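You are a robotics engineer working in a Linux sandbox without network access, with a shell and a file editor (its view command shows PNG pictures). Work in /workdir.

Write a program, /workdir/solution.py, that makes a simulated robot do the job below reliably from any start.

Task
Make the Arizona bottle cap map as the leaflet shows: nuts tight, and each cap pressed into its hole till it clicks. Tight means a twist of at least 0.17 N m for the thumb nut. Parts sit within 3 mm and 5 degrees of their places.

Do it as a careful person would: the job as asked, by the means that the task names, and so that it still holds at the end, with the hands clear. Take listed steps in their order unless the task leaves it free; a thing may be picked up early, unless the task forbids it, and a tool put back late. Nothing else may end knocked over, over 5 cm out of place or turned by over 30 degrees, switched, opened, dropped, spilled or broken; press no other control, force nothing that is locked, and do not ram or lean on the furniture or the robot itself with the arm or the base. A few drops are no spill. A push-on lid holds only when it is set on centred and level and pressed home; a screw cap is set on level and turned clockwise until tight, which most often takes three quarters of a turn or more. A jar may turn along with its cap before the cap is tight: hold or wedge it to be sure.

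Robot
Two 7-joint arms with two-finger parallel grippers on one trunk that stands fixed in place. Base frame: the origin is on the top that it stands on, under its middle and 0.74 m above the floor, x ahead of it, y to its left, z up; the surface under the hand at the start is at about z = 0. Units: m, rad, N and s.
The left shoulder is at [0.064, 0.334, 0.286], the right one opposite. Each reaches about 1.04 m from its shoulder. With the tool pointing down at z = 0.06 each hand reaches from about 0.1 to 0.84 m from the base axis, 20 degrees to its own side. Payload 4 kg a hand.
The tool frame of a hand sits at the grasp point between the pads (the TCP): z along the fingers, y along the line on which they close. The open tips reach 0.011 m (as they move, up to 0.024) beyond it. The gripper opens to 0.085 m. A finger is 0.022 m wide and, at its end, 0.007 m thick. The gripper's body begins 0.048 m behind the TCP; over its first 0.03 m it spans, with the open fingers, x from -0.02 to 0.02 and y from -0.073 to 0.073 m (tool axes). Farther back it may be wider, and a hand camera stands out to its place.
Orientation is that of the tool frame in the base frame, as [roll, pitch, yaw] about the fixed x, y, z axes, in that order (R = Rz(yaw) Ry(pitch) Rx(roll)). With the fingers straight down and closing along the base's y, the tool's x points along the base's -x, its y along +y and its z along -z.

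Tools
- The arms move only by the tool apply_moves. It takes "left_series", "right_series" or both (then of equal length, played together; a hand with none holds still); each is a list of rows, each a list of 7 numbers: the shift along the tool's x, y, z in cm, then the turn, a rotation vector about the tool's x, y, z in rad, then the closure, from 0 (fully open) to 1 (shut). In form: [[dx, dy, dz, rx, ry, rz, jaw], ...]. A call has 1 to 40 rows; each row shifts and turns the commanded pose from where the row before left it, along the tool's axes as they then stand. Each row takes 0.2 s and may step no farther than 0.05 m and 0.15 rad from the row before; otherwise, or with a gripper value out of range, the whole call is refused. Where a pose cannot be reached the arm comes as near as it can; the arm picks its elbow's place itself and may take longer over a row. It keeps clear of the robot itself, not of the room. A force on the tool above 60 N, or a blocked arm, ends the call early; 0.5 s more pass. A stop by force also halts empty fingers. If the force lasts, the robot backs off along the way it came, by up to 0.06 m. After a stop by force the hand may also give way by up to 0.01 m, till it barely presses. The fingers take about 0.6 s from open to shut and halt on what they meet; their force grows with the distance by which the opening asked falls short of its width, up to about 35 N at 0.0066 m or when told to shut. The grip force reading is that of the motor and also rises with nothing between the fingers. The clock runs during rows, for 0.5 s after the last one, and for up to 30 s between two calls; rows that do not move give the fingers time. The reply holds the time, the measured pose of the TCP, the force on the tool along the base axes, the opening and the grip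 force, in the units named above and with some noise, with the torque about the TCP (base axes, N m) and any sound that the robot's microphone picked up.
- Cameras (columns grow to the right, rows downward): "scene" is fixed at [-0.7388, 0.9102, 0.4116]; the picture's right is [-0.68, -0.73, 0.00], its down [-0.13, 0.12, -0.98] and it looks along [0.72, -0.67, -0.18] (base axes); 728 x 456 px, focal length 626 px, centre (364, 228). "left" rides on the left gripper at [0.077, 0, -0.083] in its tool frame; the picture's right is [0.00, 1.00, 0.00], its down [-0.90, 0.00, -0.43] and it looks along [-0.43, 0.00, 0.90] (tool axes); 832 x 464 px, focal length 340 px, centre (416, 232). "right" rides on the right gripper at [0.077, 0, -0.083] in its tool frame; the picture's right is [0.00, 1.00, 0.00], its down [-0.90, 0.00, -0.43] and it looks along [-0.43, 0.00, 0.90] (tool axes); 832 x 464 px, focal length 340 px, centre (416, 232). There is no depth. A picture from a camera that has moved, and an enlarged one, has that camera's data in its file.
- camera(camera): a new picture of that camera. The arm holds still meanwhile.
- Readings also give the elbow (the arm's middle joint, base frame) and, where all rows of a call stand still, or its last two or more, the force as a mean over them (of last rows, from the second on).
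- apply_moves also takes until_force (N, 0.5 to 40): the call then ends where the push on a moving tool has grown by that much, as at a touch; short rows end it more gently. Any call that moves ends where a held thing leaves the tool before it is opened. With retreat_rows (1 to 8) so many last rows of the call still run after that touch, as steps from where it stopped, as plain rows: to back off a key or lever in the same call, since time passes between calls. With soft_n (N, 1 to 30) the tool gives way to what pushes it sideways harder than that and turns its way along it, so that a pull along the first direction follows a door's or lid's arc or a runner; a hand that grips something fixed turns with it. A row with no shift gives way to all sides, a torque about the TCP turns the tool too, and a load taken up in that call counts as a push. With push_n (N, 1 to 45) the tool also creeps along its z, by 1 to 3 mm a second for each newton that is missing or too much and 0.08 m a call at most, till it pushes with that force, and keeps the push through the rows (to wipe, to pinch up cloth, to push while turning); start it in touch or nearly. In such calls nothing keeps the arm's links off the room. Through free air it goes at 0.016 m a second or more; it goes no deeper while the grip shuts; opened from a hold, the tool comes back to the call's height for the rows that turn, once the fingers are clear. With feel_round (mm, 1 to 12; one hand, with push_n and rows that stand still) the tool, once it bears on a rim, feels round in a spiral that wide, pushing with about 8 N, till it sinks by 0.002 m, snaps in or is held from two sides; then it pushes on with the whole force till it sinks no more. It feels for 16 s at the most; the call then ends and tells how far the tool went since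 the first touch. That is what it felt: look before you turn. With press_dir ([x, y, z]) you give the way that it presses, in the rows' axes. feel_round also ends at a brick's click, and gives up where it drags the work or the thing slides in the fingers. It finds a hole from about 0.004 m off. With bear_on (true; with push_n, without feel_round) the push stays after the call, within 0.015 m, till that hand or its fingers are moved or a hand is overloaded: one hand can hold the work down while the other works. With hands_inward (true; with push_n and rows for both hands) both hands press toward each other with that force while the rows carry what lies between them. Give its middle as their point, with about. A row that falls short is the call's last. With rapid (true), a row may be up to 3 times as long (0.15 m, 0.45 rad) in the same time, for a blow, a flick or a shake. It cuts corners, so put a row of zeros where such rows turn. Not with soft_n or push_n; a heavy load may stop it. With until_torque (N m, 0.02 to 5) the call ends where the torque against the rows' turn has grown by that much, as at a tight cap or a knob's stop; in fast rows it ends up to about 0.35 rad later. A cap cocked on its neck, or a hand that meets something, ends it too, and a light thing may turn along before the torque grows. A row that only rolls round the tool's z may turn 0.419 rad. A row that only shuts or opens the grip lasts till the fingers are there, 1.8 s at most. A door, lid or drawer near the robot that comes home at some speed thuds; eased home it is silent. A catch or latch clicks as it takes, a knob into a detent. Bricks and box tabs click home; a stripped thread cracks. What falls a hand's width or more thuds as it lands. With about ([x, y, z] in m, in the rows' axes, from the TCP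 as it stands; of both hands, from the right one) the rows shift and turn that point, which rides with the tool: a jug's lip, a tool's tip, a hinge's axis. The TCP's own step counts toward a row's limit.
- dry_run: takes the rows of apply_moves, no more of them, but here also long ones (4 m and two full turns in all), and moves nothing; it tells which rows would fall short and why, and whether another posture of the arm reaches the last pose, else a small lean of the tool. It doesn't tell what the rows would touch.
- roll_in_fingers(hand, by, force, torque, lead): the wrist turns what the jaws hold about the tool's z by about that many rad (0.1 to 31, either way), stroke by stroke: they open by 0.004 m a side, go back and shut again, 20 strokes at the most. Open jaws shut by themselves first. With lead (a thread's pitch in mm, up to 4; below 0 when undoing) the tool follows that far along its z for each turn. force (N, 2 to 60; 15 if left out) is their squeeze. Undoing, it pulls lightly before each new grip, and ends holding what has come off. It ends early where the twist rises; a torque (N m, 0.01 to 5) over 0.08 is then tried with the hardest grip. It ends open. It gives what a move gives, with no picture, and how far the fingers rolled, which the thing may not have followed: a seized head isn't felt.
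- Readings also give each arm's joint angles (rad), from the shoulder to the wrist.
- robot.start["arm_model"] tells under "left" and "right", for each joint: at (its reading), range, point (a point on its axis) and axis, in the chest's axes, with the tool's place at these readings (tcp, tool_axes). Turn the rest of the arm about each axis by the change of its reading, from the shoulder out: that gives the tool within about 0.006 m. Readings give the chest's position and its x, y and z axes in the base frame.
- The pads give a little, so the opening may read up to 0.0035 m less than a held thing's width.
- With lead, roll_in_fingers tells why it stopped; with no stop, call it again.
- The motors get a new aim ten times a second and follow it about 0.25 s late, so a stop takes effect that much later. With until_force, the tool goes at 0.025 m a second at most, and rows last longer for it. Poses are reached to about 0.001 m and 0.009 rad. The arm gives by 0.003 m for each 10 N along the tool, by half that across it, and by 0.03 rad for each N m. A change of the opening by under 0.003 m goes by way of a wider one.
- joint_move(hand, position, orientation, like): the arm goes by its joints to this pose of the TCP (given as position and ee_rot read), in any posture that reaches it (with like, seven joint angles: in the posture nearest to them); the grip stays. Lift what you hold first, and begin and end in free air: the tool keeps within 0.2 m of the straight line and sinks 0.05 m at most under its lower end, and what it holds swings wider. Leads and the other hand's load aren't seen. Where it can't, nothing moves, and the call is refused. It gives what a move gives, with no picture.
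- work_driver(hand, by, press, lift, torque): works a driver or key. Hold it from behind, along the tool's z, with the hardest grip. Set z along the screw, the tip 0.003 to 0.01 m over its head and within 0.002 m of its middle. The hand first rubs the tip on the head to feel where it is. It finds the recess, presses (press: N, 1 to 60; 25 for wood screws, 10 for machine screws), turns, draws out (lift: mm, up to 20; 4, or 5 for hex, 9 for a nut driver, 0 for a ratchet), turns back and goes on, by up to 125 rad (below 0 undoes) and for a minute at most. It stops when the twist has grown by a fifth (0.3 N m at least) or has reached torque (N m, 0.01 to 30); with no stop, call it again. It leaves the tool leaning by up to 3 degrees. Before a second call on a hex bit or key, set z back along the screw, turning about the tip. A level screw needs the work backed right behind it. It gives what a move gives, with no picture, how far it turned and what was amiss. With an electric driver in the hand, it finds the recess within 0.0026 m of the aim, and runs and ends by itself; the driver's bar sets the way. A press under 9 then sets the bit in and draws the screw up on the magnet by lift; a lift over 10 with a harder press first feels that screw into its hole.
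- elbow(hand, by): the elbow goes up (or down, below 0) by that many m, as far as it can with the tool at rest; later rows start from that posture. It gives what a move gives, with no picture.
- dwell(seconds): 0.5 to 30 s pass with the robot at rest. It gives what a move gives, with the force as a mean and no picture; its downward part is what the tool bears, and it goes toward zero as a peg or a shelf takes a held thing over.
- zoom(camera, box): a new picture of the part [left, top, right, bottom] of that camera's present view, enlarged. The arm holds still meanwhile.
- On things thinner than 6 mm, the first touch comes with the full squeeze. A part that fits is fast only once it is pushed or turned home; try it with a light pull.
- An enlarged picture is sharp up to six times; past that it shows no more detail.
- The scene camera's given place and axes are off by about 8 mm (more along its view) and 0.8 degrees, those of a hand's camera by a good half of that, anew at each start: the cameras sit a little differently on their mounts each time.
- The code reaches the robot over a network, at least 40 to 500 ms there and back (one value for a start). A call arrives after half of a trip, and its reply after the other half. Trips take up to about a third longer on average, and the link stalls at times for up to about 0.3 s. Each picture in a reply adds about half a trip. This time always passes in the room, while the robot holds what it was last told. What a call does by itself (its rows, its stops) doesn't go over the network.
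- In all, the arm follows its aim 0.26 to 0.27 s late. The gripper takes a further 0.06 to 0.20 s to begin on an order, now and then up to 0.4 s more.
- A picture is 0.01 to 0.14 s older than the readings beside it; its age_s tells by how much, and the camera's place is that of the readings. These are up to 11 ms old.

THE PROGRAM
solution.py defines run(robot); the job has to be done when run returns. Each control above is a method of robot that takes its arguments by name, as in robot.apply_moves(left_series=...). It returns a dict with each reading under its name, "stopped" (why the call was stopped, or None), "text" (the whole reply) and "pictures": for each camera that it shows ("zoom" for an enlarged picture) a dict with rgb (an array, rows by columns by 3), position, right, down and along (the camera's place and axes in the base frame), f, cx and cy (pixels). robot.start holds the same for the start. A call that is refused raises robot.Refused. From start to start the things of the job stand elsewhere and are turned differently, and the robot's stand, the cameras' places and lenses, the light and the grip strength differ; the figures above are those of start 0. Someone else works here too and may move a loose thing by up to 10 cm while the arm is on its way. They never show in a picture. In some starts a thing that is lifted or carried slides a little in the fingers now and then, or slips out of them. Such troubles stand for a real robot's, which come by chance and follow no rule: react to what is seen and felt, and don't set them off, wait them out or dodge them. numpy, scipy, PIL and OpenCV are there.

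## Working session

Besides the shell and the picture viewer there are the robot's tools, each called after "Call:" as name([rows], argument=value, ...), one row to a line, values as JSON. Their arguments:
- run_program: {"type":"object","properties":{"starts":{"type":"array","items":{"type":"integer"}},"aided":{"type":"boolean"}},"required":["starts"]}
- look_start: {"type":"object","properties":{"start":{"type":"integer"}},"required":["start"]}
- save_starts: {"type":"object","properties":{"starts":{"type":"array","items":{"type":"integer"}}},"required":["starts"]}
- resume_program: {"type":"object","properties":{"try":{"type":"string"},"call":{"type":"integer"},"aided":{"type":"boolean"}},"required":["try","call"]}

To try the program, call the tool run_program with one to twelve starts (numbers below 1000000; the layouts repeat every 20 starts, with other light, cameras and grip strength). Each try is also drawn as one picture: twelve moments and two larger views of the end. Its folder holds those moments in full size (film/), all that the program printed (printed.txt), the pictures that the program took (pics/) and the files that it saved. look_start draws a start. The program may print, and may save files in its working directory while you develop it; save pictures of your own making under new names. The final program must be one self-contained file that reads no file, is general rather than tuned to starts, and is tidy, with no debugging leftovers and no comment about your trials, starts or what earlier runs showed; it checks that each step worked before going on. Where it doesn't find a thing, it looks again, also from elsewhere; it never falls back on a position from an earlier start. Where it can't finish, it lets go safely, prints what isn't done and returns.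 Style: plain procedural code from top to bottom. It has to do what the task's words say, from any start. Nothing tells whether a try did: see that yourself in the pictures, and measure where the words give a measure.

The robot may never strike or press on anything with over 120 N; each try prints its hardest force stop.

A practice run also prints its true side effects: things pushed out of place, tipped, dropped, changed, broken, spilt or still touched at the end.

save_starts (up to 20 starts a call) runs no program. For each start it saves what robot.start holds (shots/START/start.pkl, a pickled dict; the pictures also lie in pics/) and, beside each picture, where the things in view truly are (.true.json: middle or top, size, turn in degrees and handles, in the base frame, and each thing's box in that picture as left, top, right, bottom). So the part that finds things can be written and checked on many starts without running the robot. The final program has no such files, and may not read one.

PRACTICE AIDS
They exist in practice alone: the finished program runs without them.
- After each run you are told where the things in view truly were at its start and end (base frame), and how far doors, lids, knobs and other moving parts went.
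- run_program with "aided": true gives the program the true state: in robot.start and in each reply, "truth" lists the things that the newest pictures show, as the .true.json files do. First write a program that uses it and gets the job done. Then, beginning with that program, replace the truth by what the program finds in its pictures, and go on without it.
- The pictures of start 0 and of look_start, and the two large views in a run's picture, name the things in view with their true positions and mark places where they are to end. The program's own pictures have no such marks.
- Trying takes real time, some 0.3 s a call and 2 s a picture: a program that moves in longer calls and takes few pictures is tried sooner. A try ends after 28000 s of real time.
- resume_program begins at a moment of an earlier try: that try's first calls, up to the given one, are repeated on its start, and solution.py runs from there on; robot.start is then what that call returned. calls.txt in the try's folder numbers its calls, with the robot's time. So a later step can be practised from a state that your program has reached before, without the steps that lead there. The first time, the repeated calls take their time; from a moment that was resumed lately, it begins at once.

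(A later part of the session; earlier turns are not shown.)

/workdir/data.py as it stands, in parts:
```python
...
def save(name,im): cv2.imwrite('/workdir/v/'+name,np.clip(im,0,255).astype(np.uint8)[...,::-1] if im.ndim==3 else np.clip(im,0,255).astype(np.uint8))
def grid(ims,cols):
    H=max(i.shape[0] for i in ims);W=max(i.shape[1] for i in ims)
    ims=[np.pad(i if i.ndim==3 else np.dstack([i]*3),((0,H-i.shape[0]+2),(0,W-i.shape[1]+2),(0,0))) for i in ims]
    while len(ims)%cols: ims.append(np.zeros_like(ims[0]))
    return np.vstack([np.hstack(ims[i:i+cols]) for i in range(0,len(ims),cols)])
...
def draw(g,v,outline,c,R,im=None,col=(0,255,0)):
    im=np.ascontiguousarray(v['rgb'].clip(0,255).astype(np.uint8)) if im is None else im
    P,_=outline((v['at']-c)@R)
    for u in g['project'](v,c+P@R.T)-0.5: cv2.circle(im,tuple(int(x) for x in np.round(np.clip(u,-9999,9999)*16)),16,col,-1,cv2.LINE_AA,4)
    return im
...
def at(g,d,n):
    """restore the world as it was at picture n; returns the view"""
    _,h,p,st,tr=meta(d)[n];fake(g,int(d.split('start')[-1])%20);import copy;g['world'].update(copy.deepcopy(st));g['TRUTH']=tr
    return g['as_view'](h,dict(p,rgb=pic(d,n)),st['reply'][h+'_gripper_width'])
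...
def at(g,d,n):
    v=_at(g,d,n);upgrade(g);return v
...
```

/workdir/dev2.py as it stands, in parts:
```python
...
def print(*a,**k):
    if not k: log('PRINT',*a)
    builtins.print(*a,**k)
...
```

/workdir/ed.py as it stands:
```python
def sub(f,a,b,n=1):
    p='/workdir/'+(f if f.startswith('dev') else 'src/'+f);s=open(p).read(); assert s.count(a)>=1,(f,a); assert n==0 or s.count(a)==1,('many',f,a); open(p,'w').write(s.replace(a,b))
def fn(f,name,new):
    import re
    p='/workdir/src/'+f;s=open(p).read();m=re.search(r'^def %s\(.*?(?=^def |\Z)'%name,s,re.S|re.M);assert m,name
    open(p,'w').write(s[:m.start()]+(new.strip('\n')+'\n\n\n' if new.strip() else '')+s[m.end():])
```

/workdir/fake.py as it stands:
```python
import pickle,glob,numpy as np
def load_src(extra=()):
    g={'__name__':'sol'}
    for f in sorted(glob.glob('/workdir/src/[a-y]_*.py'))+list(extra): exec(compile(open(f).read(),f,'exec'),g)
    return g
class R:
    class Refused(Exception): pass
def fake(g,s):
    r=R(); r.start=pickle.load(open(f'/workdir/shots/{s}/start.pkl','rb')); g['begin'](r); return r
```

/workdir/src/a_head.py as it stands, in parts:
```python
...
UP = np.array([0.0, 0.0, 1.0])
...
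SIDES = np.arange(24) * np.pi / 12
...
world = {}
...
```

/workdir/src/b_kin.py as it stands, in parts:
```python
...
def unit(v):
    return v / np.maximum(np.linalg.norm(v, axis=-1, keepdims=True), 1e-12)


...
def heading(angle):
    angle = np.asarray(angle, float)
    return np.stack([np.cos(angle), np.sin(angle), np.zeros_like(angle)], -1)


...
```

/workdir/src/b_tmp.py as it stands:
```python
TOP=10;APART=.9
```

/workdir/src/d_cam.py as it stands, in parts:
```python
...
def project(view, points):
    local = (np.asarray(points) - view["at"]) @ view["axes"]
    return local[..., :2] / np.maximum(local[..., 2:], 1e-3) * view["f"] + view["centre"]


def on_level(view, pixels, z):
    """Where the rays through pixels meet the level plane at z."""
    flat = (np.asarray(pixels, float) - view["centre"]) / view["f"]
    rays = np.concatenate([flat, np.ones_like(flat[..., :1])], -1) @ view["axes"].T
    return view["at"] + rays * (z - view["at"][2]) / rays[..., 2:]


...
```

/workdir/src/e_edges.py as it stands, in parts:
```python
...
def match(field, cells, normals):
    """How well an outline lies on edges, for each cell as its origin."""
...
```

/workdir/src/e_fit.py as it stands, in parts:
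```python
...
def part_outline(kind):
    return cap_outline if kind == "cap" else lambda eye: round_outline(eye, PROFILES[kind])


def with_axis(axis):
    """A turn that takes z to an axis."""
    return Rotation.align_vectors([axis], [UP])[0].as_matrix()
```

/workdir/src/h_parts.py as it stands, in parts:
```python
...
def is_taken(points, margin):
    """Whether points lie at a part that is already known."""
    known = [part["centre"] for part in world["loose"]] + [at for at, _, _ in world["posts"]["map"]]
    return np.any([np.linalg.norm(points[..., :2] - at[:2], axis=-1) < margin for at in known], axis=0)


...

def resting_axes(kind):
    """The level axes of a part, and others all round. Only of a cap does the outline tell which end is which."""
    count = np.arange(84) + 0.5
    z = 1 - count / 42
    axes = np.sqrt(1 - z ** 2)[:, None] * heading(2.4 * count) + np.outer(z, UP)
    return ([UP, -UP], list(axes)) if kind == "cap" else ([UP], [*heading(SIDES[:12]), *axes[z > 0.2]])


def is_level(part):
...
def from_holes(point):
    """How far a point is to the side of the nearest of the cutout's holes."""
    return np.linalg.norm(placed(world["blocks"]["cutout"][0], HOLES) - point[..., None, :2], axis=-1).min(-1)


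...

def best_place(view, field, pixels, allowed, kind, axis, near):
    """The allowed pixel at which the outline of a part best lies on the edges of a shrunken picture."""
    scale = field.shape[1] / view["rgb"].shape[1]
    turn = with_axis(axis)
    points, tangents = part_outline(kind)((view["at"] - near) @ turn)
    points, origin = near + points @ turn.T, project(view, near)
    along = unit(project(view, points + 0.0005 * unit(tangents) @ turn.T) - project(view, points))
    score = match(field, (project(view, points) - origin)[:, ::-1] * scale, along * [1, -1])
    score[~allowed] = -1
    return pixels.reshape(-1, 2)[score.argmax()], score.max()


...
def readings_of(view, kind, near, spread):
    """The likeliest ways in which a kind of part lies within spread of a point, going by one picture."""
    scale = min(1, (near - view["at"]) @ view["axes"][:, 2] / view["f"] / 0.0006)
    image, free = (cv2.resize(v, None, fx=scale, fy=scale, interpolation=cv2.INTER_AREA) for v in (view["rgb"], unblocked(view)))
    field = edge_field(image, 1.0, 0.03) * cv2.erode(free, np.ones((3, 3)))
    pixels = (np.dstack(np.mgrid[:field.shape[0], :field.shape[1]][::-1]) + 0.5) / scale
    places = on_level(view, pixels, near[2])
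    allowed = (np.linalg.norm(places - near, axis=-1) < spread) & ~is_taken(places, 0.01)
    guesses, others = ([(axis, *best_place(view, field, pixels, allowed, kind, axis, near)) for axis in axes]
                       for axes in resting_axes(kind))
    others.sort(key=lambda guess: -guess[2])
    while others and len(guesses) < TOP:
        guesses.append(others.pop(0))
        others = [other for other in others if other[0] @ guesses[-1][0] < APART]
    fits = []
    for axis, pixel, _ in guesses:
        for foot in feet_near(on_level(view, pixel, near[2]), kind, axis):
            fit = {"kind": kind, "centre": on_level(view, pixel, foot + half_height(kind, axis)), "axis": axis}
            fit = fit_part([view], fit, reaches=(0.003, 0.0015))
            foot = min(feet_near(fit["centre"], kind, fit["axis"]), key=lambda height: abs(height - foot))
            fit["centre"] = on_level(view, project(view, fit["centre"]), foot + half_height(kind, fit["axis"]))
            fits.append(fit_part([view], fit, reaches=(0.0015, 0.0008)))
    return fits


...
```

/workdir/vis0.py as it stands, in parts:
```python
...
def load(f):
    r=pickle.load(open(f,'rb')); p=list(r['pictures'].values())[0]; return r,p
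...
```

View /workdir/v/a.png

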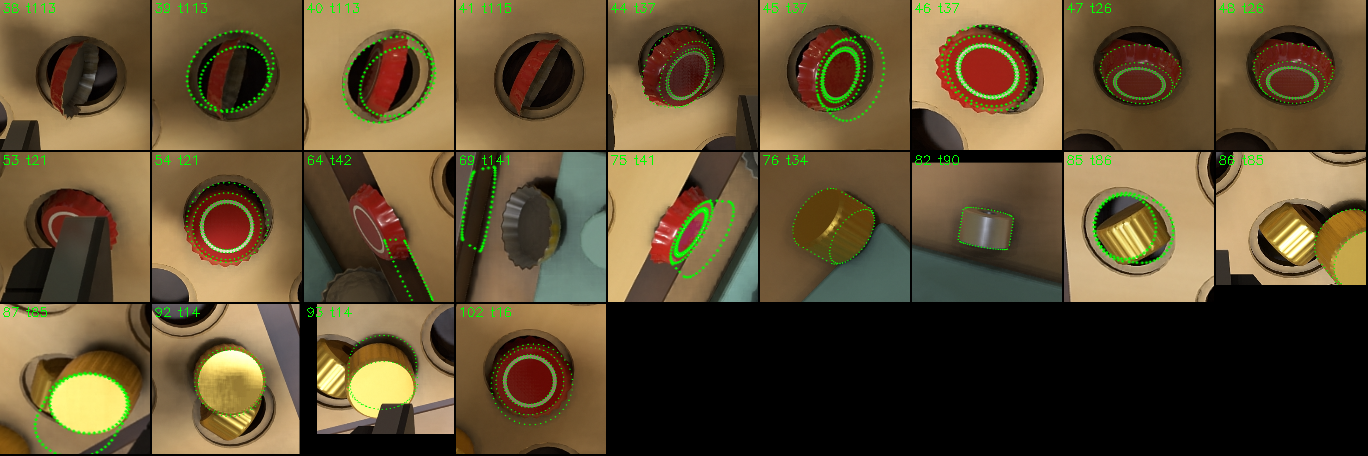

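View /workdir/v/b.png

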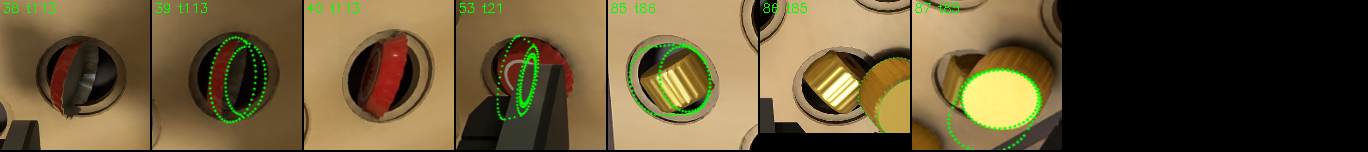

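```bash
cd /workdir; cat > /tmp/t.py <<'EOF'
from data import *
g=load_src();C=pickle.load(open('cases.pkl','rb'));W=g['world'];ims=[]
for i in [38,39,40,41,85,86]:
    c=C[i];v=at(g,c['d'],c['n']);t=np.radians(c['tilt'])
    F=[g['fit_part']([v],dict(kind=c['kind'],centre=c['c'],axis=np.cos(t)*g['UP']+np.sin(t)*g['heading'](a)),reaches=(.0015,.0008)) for a in np.arange(24)*np.pi/12]
    F=[f for f in F if np.linalg.norm(f['centre']-c['c'])<.002 and abs(np.arccos(f['axis'][2])-t)<.15]
    p=max(F,key=lambda f:f['score']);print(i,p,g['tone_of'](v,p))
    u=g['project'](v,c['c']);r=.024*v['f']/((c['c']-v['at'])@v['axes'][:,2])
    im=draw(g,v,g['part_outline'](c['kind']),p['centre'],g['with_axis'](p['axis']))
    ims.append(cv2.warpAffine(im,np.array([[150/r,0,150-u[0]*150/r],[0,150/r,150-u[1]*150/r]]),(300,300),flags=cv2.INTER_AREA))
save('a.png',grid(ims,3))
EOF
./py /tmp/t.py
```

```text
38 {'kind': 'cap', 'centre': array([0.3684, 0.1595, 0.037 ]), 'axis': array([-0.8618,  0.3394, -0.3768]), 'score': np.float64(0.34956886906131146)} [0.3255 0.2015]
39 {'kind': 'cap', 'centre': array([0.3686, 0.1594, 0.037 ]), 'axis': array([-0.8576,  0.3456, -0.3809]), 'score': np.float64(0.42837330340617147)} [0.3767 0.9316]
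40 {'kind': 'cap', 'centre': array([0.3693, 0.1596, 0.037 ]), 'axis': array([-0.8506,  0.3457, -0.3963]), 'score': np.float64(0.49291267255446064)} [0.2835 1.2475]
41 {'kind': 'cap', 'centre': array([0.3698, 0.1592, 0.035 ]), 'axis': array([-0.8383,  0.3411, -0.4253]), 'score': np.float64(0.48605683853530796)} [0.3275 1.1105]
85 {'kind': 'nut', 'centre': array([0.244 , 0.0959, 0.032 ]), 'axis': array([-0.6397,  0.7645,  0.0801]), 'score': np.float64(0.41316408142980693)} [0.9061 0.2686]
86 {'kind': 'nut', 'centre': array([0.2431, 0.0963, 0.032 ]), 'axis': array([-0.6486,  0.7559,  0.0889]), 'score': np.float64(0.3576251980382135)} [0.9152 0.2814]
```

View /workdir/v/a.png

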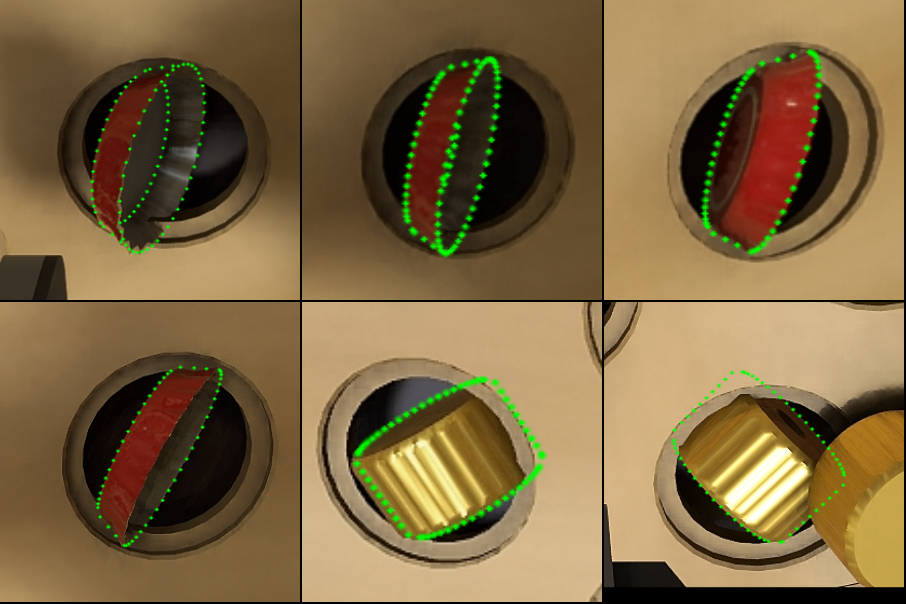

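```bash
cd /workdir; cat > /tmp/e.py <<'EOF'
from ed import *
fn('h_parts.py','resting_axes','''
def resting_axes(kind):
    """The level axes of a part, and others all round. Only of a cap does the outline tell which end is which."""
    count = np.arange(84) + 0.5
    z = 1 - count / 42
    axes = np.sqrt(1 - z ** 2)[:, None] * heading(2.4 * count) + np.outer(z, UP)
    return np.vstack([UP, -UP, axes] if kind == "cap" else [UP, heading(SIDES[:12]), axes[z > 0.2]])
''')
fn('h_parts.py','best_place','''
def outline_scores(view, field, kind, axis, near):
    """For each pixel of a shrunken picture, how well the outline of a part that is centred there lies on edges."""
    scale = field.shape[1] / view["rgb"].shape[1]
    turn = with_axis(axis)
    points, tangents = part_outline(kind)((view["at"] - near) @ turn)
    points, origin = near + points @ turn.T, project(view, near)
    along = unit(project(view, points + 0.0005 * unit(tangents) @ turn.T) - project(view, points))
    return match(field, (project(view, points) - origin)[:, ::-1] * scale, along * [1, -1])


def best_guesses(axes, scores, pixels, count):
    """So many unlike axes with the best scores, each with the pixel of that score."""
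    guesses = []
    for i in np.argsort(-scores.max(1, initial=-1)):
        if len(pixels) and len(guesses) < count and all(axis @ axes[i] < 0.9 for axis, _ in guesses):
            guesses.append((axes[i], pixels[scores[i].argmax()]))
    return guesses
''')
sub('h_parts.py','''    allowed = (np.linalg.norm(places - near, axis=-1) < spread) & ~is_taken(places, 0.01)
    guesses, others = ([(axis, *best_place(view, field, pixels, allowed, kind, axis, near)) for axis in axes]
                       for axes in resting_axes(kind))
    others.sort(key=lambda guess: -guess[2])
    while others and len(guesses) < TOP:
        guesses.append(others.pop(0))
        others = [other for other in others if other[0] @ guesses[-1][0] < APART]
    fits = []
    for axis, pixel, _ in guesses:
''','''    allowed = (np.linalg.norm(places - near, axis=-1) < spread) & ~is_taken(places, 0.01)
    axes, pixels = resting_axes(kind), pixels[allowed]
    scores = np.array([outline_scores(view, field, kind, axis, near)[allowed] for axis in axes])
    level, steep = np.abs(axes[:, 2]) == 1, np.abs(axes[:, 2]) < 0.5
    in_hole = from_holes(on_level(view, pixels, world["blocks"]["cutout"][2] - 0.002)) < 0.0035
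    guesses = (best_guesses(axes[level], scores[level], pixels, 2) + best_guesses(axes[~level], scores[~level], pixels, TOP)
               + best_guesses(axes[steep], scores[steep][:, in_hole], pixels[in_hole], TOP2))
    fits = []
    for axis, pixel in guesses:
''')
EOF
./py /tmp/e.py; echo 'TOP=8;TOP2=4' > src/b_tmp.py; python3 t32.py; python3 t32.py TWO=1
```

```text
38 cap [14.  7. 17.] tilt 0/113 0.00
39 cap [ 0.6  3.4 12.9] tilt 129/113 0.31
40 cap [ 2.5 -3.   2. ] tilt 111/113 0.41
41 cap [0.4 2.4 4. ] tilt 115/115 0.40
44 cap [0.9 4.  4.3] tilt 40/37 0.42
45 cap [3.1 0.4 7. ] tilt 64/37 0.39
46 cap [2.  0.8 0. ] tilt 20/37 0.54
47 cap [ 3.9  0.2 -6. ] tilt 25/26 0.57
48 cap [ 3.7  0.5 -5.9] tilt 25/26 0.53
53 cap [ 0.9 -2.  -1. ] tilt 93/21 0.36
54 cap [ 0.3  0.4 -1. ] tilt 11/21 0.52
64 cap [20.8  3.   0.8] tilt 119/42 0.38
69 cap [ 3.3 18.3  5.8] tilt 76/141 0.40
75 cap [-1.2 -5.7  2.5] tilt 102/41 0.50
76 nut [-0.  -0.4 -0.4] tilt 89/34 0.40
82 spacer [0.3 0.3 2.1] tilt 72/90 0.46
85 nut [-2.9 -2.7  2. ] tilt 65/86 0.33
86 nut [ -2.2 -20.2  15.5] tilt 14/85 0.55
87 nut [ -5.9 -12.7  19.3] tilt 82/85 0.57
92 nut [-0.2  0.5  1.5] tilt 24/14 0.45
93 nut [ 2.7 -2.1  0.2] tilt 15/14 0.32
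102 cap [ 1.3  0.5 -0. ] tilt 39/16 0.46
cap rms [0.7  0.89 0.91] score [0.32 0.41 0.55]
nut rms [1.23 0.95 0.84] score [0.32 0.34 0.56]
spacer rms [0.29 0.44 1.26] score [0.4  0.41 0.49]
22 bad of 81 time 0.76
38 cap [14.  7. 17.] tilt 0/113 0.00
39 cap [ 3.7 -3.1  0.3] tilt 113/113 0.31
40 cap [14.  7. 17.] tilt 0/113 0.00
53 cap [3.6 1.2 2.1] tilt 81/21 0.55
85 nut [-1.9 -0.4  7.2] tilt 64/86 0.27
86 nut [ -2.1 -20.   16.1] tilt 15/85 0.57
87 nut [ -6.9 -10.4  17. ] tilt 82/85 0.30
cap rms [1.05 0.81 0.64] score [0.31 0.38 0.5 ]
nut rms [0.86 0.37 0.32] score [0.42 0.45 0.59]
spacer rms [0.35 0.24 1.2 ] score [0.37 0.37 0.45]
7 bad of 59 time 1.89
```

```bash
cd /workdir; sed -i 's/count = np.arange(84) + 0.5/count = np.arange(NAX) + 0.5/; s|z = 1 - count / 42|z = 1 - 2 * count / NAX|' src/h_parts.py; echo 'TOP=8;TOP2=4;NAX=240' > src/b_tmp.py; python3 t32.py; python3 t32.py TWO=1
```

```text
40 cap [ 2.4 -2.8  2. ] tilt 110/113 0.36
41 cap [-0.3  2.2  4. ] tilt 99/115 0.45
44 cap [-0.7 -2.7 -6.9] tilt 35/37 0.45
45 cap [ 0.8 -1.2 -6.9] tilt 35/37 0.55
46 cap [ 2.   0.8 -0. ] tilt 20/37 0.53
47 cap [ 3.9  0.2 -6. ] tilt 25/26 0.58
48 cap [ 3.7  0.5 -5.9] tilt 25/26 0.52
53 cap [ 1.1 -9.4 13. ] tilt 99/21 0.33
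54 cap [ 0.3  0.2 -1. ] tilt 14/21 0.52
69 cap [14.  7.  6.] tilt 0/141 0.00
85 nut [ 1.3  5.3 18.4] tilt 31/86 0.36
86 nut [ -1.9 -20.1  16.1] tilt 15/85 0.59
87 nut [ -6.  -12.8  19.3] tilt 82/85 0.59
89 nut [-0.1 18.5  2.5] tilt 90/15 0.35
92 nut [-0.6  0.7  1.8] tilt 25/14 0.38
93 nut [ 3.9 -2.2  0.3] tilt 16/14 0.30
102 cap [ 1.7  0.1 -0. ] tilt 43/16 0.49
cap rms [0.7 0.8 1.1] score [0.3  0.42 0.53]
nut rms [1.3  0.76 0.75] score [0.3  0.41 0.57]
spacer rms [0.32 0.48 1.21] score [0.41 0.41 0.51]
17 bad of 81 time 1.34
53 cap [3.7 1.2 2.1] tilt 81/21 0.55
85 nut [ 1.9  6.2 21. ] tilt 32/86 0.29
86 nut [ -2.1 -20.   16.1] tilt 15/85 0.57
87 nut [ -6.9 -10.3  16.9] tilt 82/85 0.31
cap rms [0.79 0.57 0.69] score [0.35 0.4  0.5 ]
nut rms [0.83 0.37 0.31] score [0.41 0.45 0.6 ]
spacer rms [0.35 0.25 1.2 ] score [0.37 0.37 0.44]
4 bad of 59 time 3.16
```

```bash
cd /workdir; python3 t32.py TWO=1 TOP2=0 | tail -9; cat dev3.py | head -3; cat t22.py | head -30; cat lv.sh lv2.sh
```

```text
39 cap [14.  7. 17.] tilt 0/113 0.00
53 cap [3.7 1.2 2.1] tilt 81/21 0.55
85 nut [ 1.9  6.2 21. ] tilt 32/86 0.29
86 nut [ -2.1 -20.   16.1] tilt 15/85 0.57
87 nut [ -6.9 -10.3  16.9] tilt 82/85 0.31
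cap rms [0.8  0.58 0.68] score [0.35 0.4  0.5 ]
nut rms [0.83 0.37 0.31] score [0.41 0.45 0.6 ]
spacer rms [0.35 0.25 1.2 ] score [0.37 0.37 0.44]
5 bad of 59 time 3.20

# ======== fault injection (dev only)
DEV.update(cap=1750,p=.5,R=np.random.default_rng(0),armed=False,spare=set(),label='')
from data import *
import re,time
g=load_src();W=g['world'];UP=g['UP']
d='026_start3';M=meta(d);ns=sorted(M)
n=[n for n in ns if len(M[n][3]['fitted'])==7][0]
def tryplan(name,xy,axis,place=2):
    at(g,d,n);W['random']=np.random.default_rng(0);W['held']=None;t=time.time();kind=g['kind_of'](name);axis=np.array(axis,float)
    c=np.array([*xy,0.]);c[2]=g['support'](c)+g['half_height'](kind,axis)
    W['loose']=[p for p in W['loose'] if p['name']!=name]+[dict(name=name,kind=kind,centre=c,axis=axis)]
    seat=g['seat_of'](name,place);p=g['best_grip'](name,seat,0);part=p['part'];hand=p['hand']
    print(name,c,axis,hand,round(p['cost'],2),'direct' if p['direct'] else '','skirt' if p['skirt'] else '','lean',np.degrees(g['lean_of'](p['tool'])).round(),round(time.time()-t,1),end=' | ')
    if np.isinf(p['cost']): print(); return
    c=(part['centre']-p['tcp'])@p['tool'];T=p['tool'].T@g['with_axis'](part['axis'])
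    W['held']=dict(hand=hand,name=name,centre=c,turn=T,balls=[(*c,.017)]);g['forget'](part)
    if p['direct']: q=g['plan_put'](seat);print('put',round(q['cost'],2),q['tcp'])
    else:
        q=g['plan_set_down'](seat);print('down',round(q['cost'],2),(q['tcp']+q['tool']@c),'lean',np.degrees(g['lean_of'](q['tool'])).round(),'tilt',np.degrees(np.arccos((q['tool']@T)[2,2])).round(),round(time.time()-t,1))
at(g,d,n);print({k:v[0] for k,v in W['blocks'].items()},W['leaflet'])
for xy in ((.3,-.05),(.18,0.),(.42,-.06),(.33,.1),(.3,-.22),(.17,.2),(.25,.3)):
    tryplan('white',xy,(0,0,-1))
    tryplan('white',xy,(0,0,1))
tryplan('nut',(.3,-.05),(0,0,-1));tryplan('nut',(.3,-.05),(1,0,0));tryplan('nut',(.3,-.05),(0,1,0))
#!/bin/bash
# lv.sh dir from to : log lines by call number, without the roll strokes
awk -v a=${2:-0} -v b=${3:-99999} '$1>=a && $1<=b' /workdir/runs/$1/log.txt | grep -v '\. \.   ! .* g [0-9]\+\.[0-9]  $' | sed 's/  */ /g; s/\[ /[/g; s/ \]/]/g; s/ \. \./ ../; s/\b0\.\([0-9]\)/.\1/g' | cut -c1-${W:-190}
#!/bin/bash
# brief log: lv2.sh dir from to
./lv.sh $1 $2 $3 | grep -v "fit_board\|> inspect\|> locate_map\|> back_off\|> overview\|< overview\|< inspect\|identify.*-> None" | sed -E 's/^ ?([0-9]+) [0-9.]+ [. ]*/\1 /; s/identify (V[0-9]+) .* -> /id \1 /; s/best_grip [a-z]+ \[[^]]*\] [0-9.]+ -> /grip /; s/= pick .* -> /pick /; s/Mz [-.0-9]+ //; s/stopped.*left the tool.*/LEFT/; s/= //; s/tcp //' | cut -c1-${W:-130}
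```

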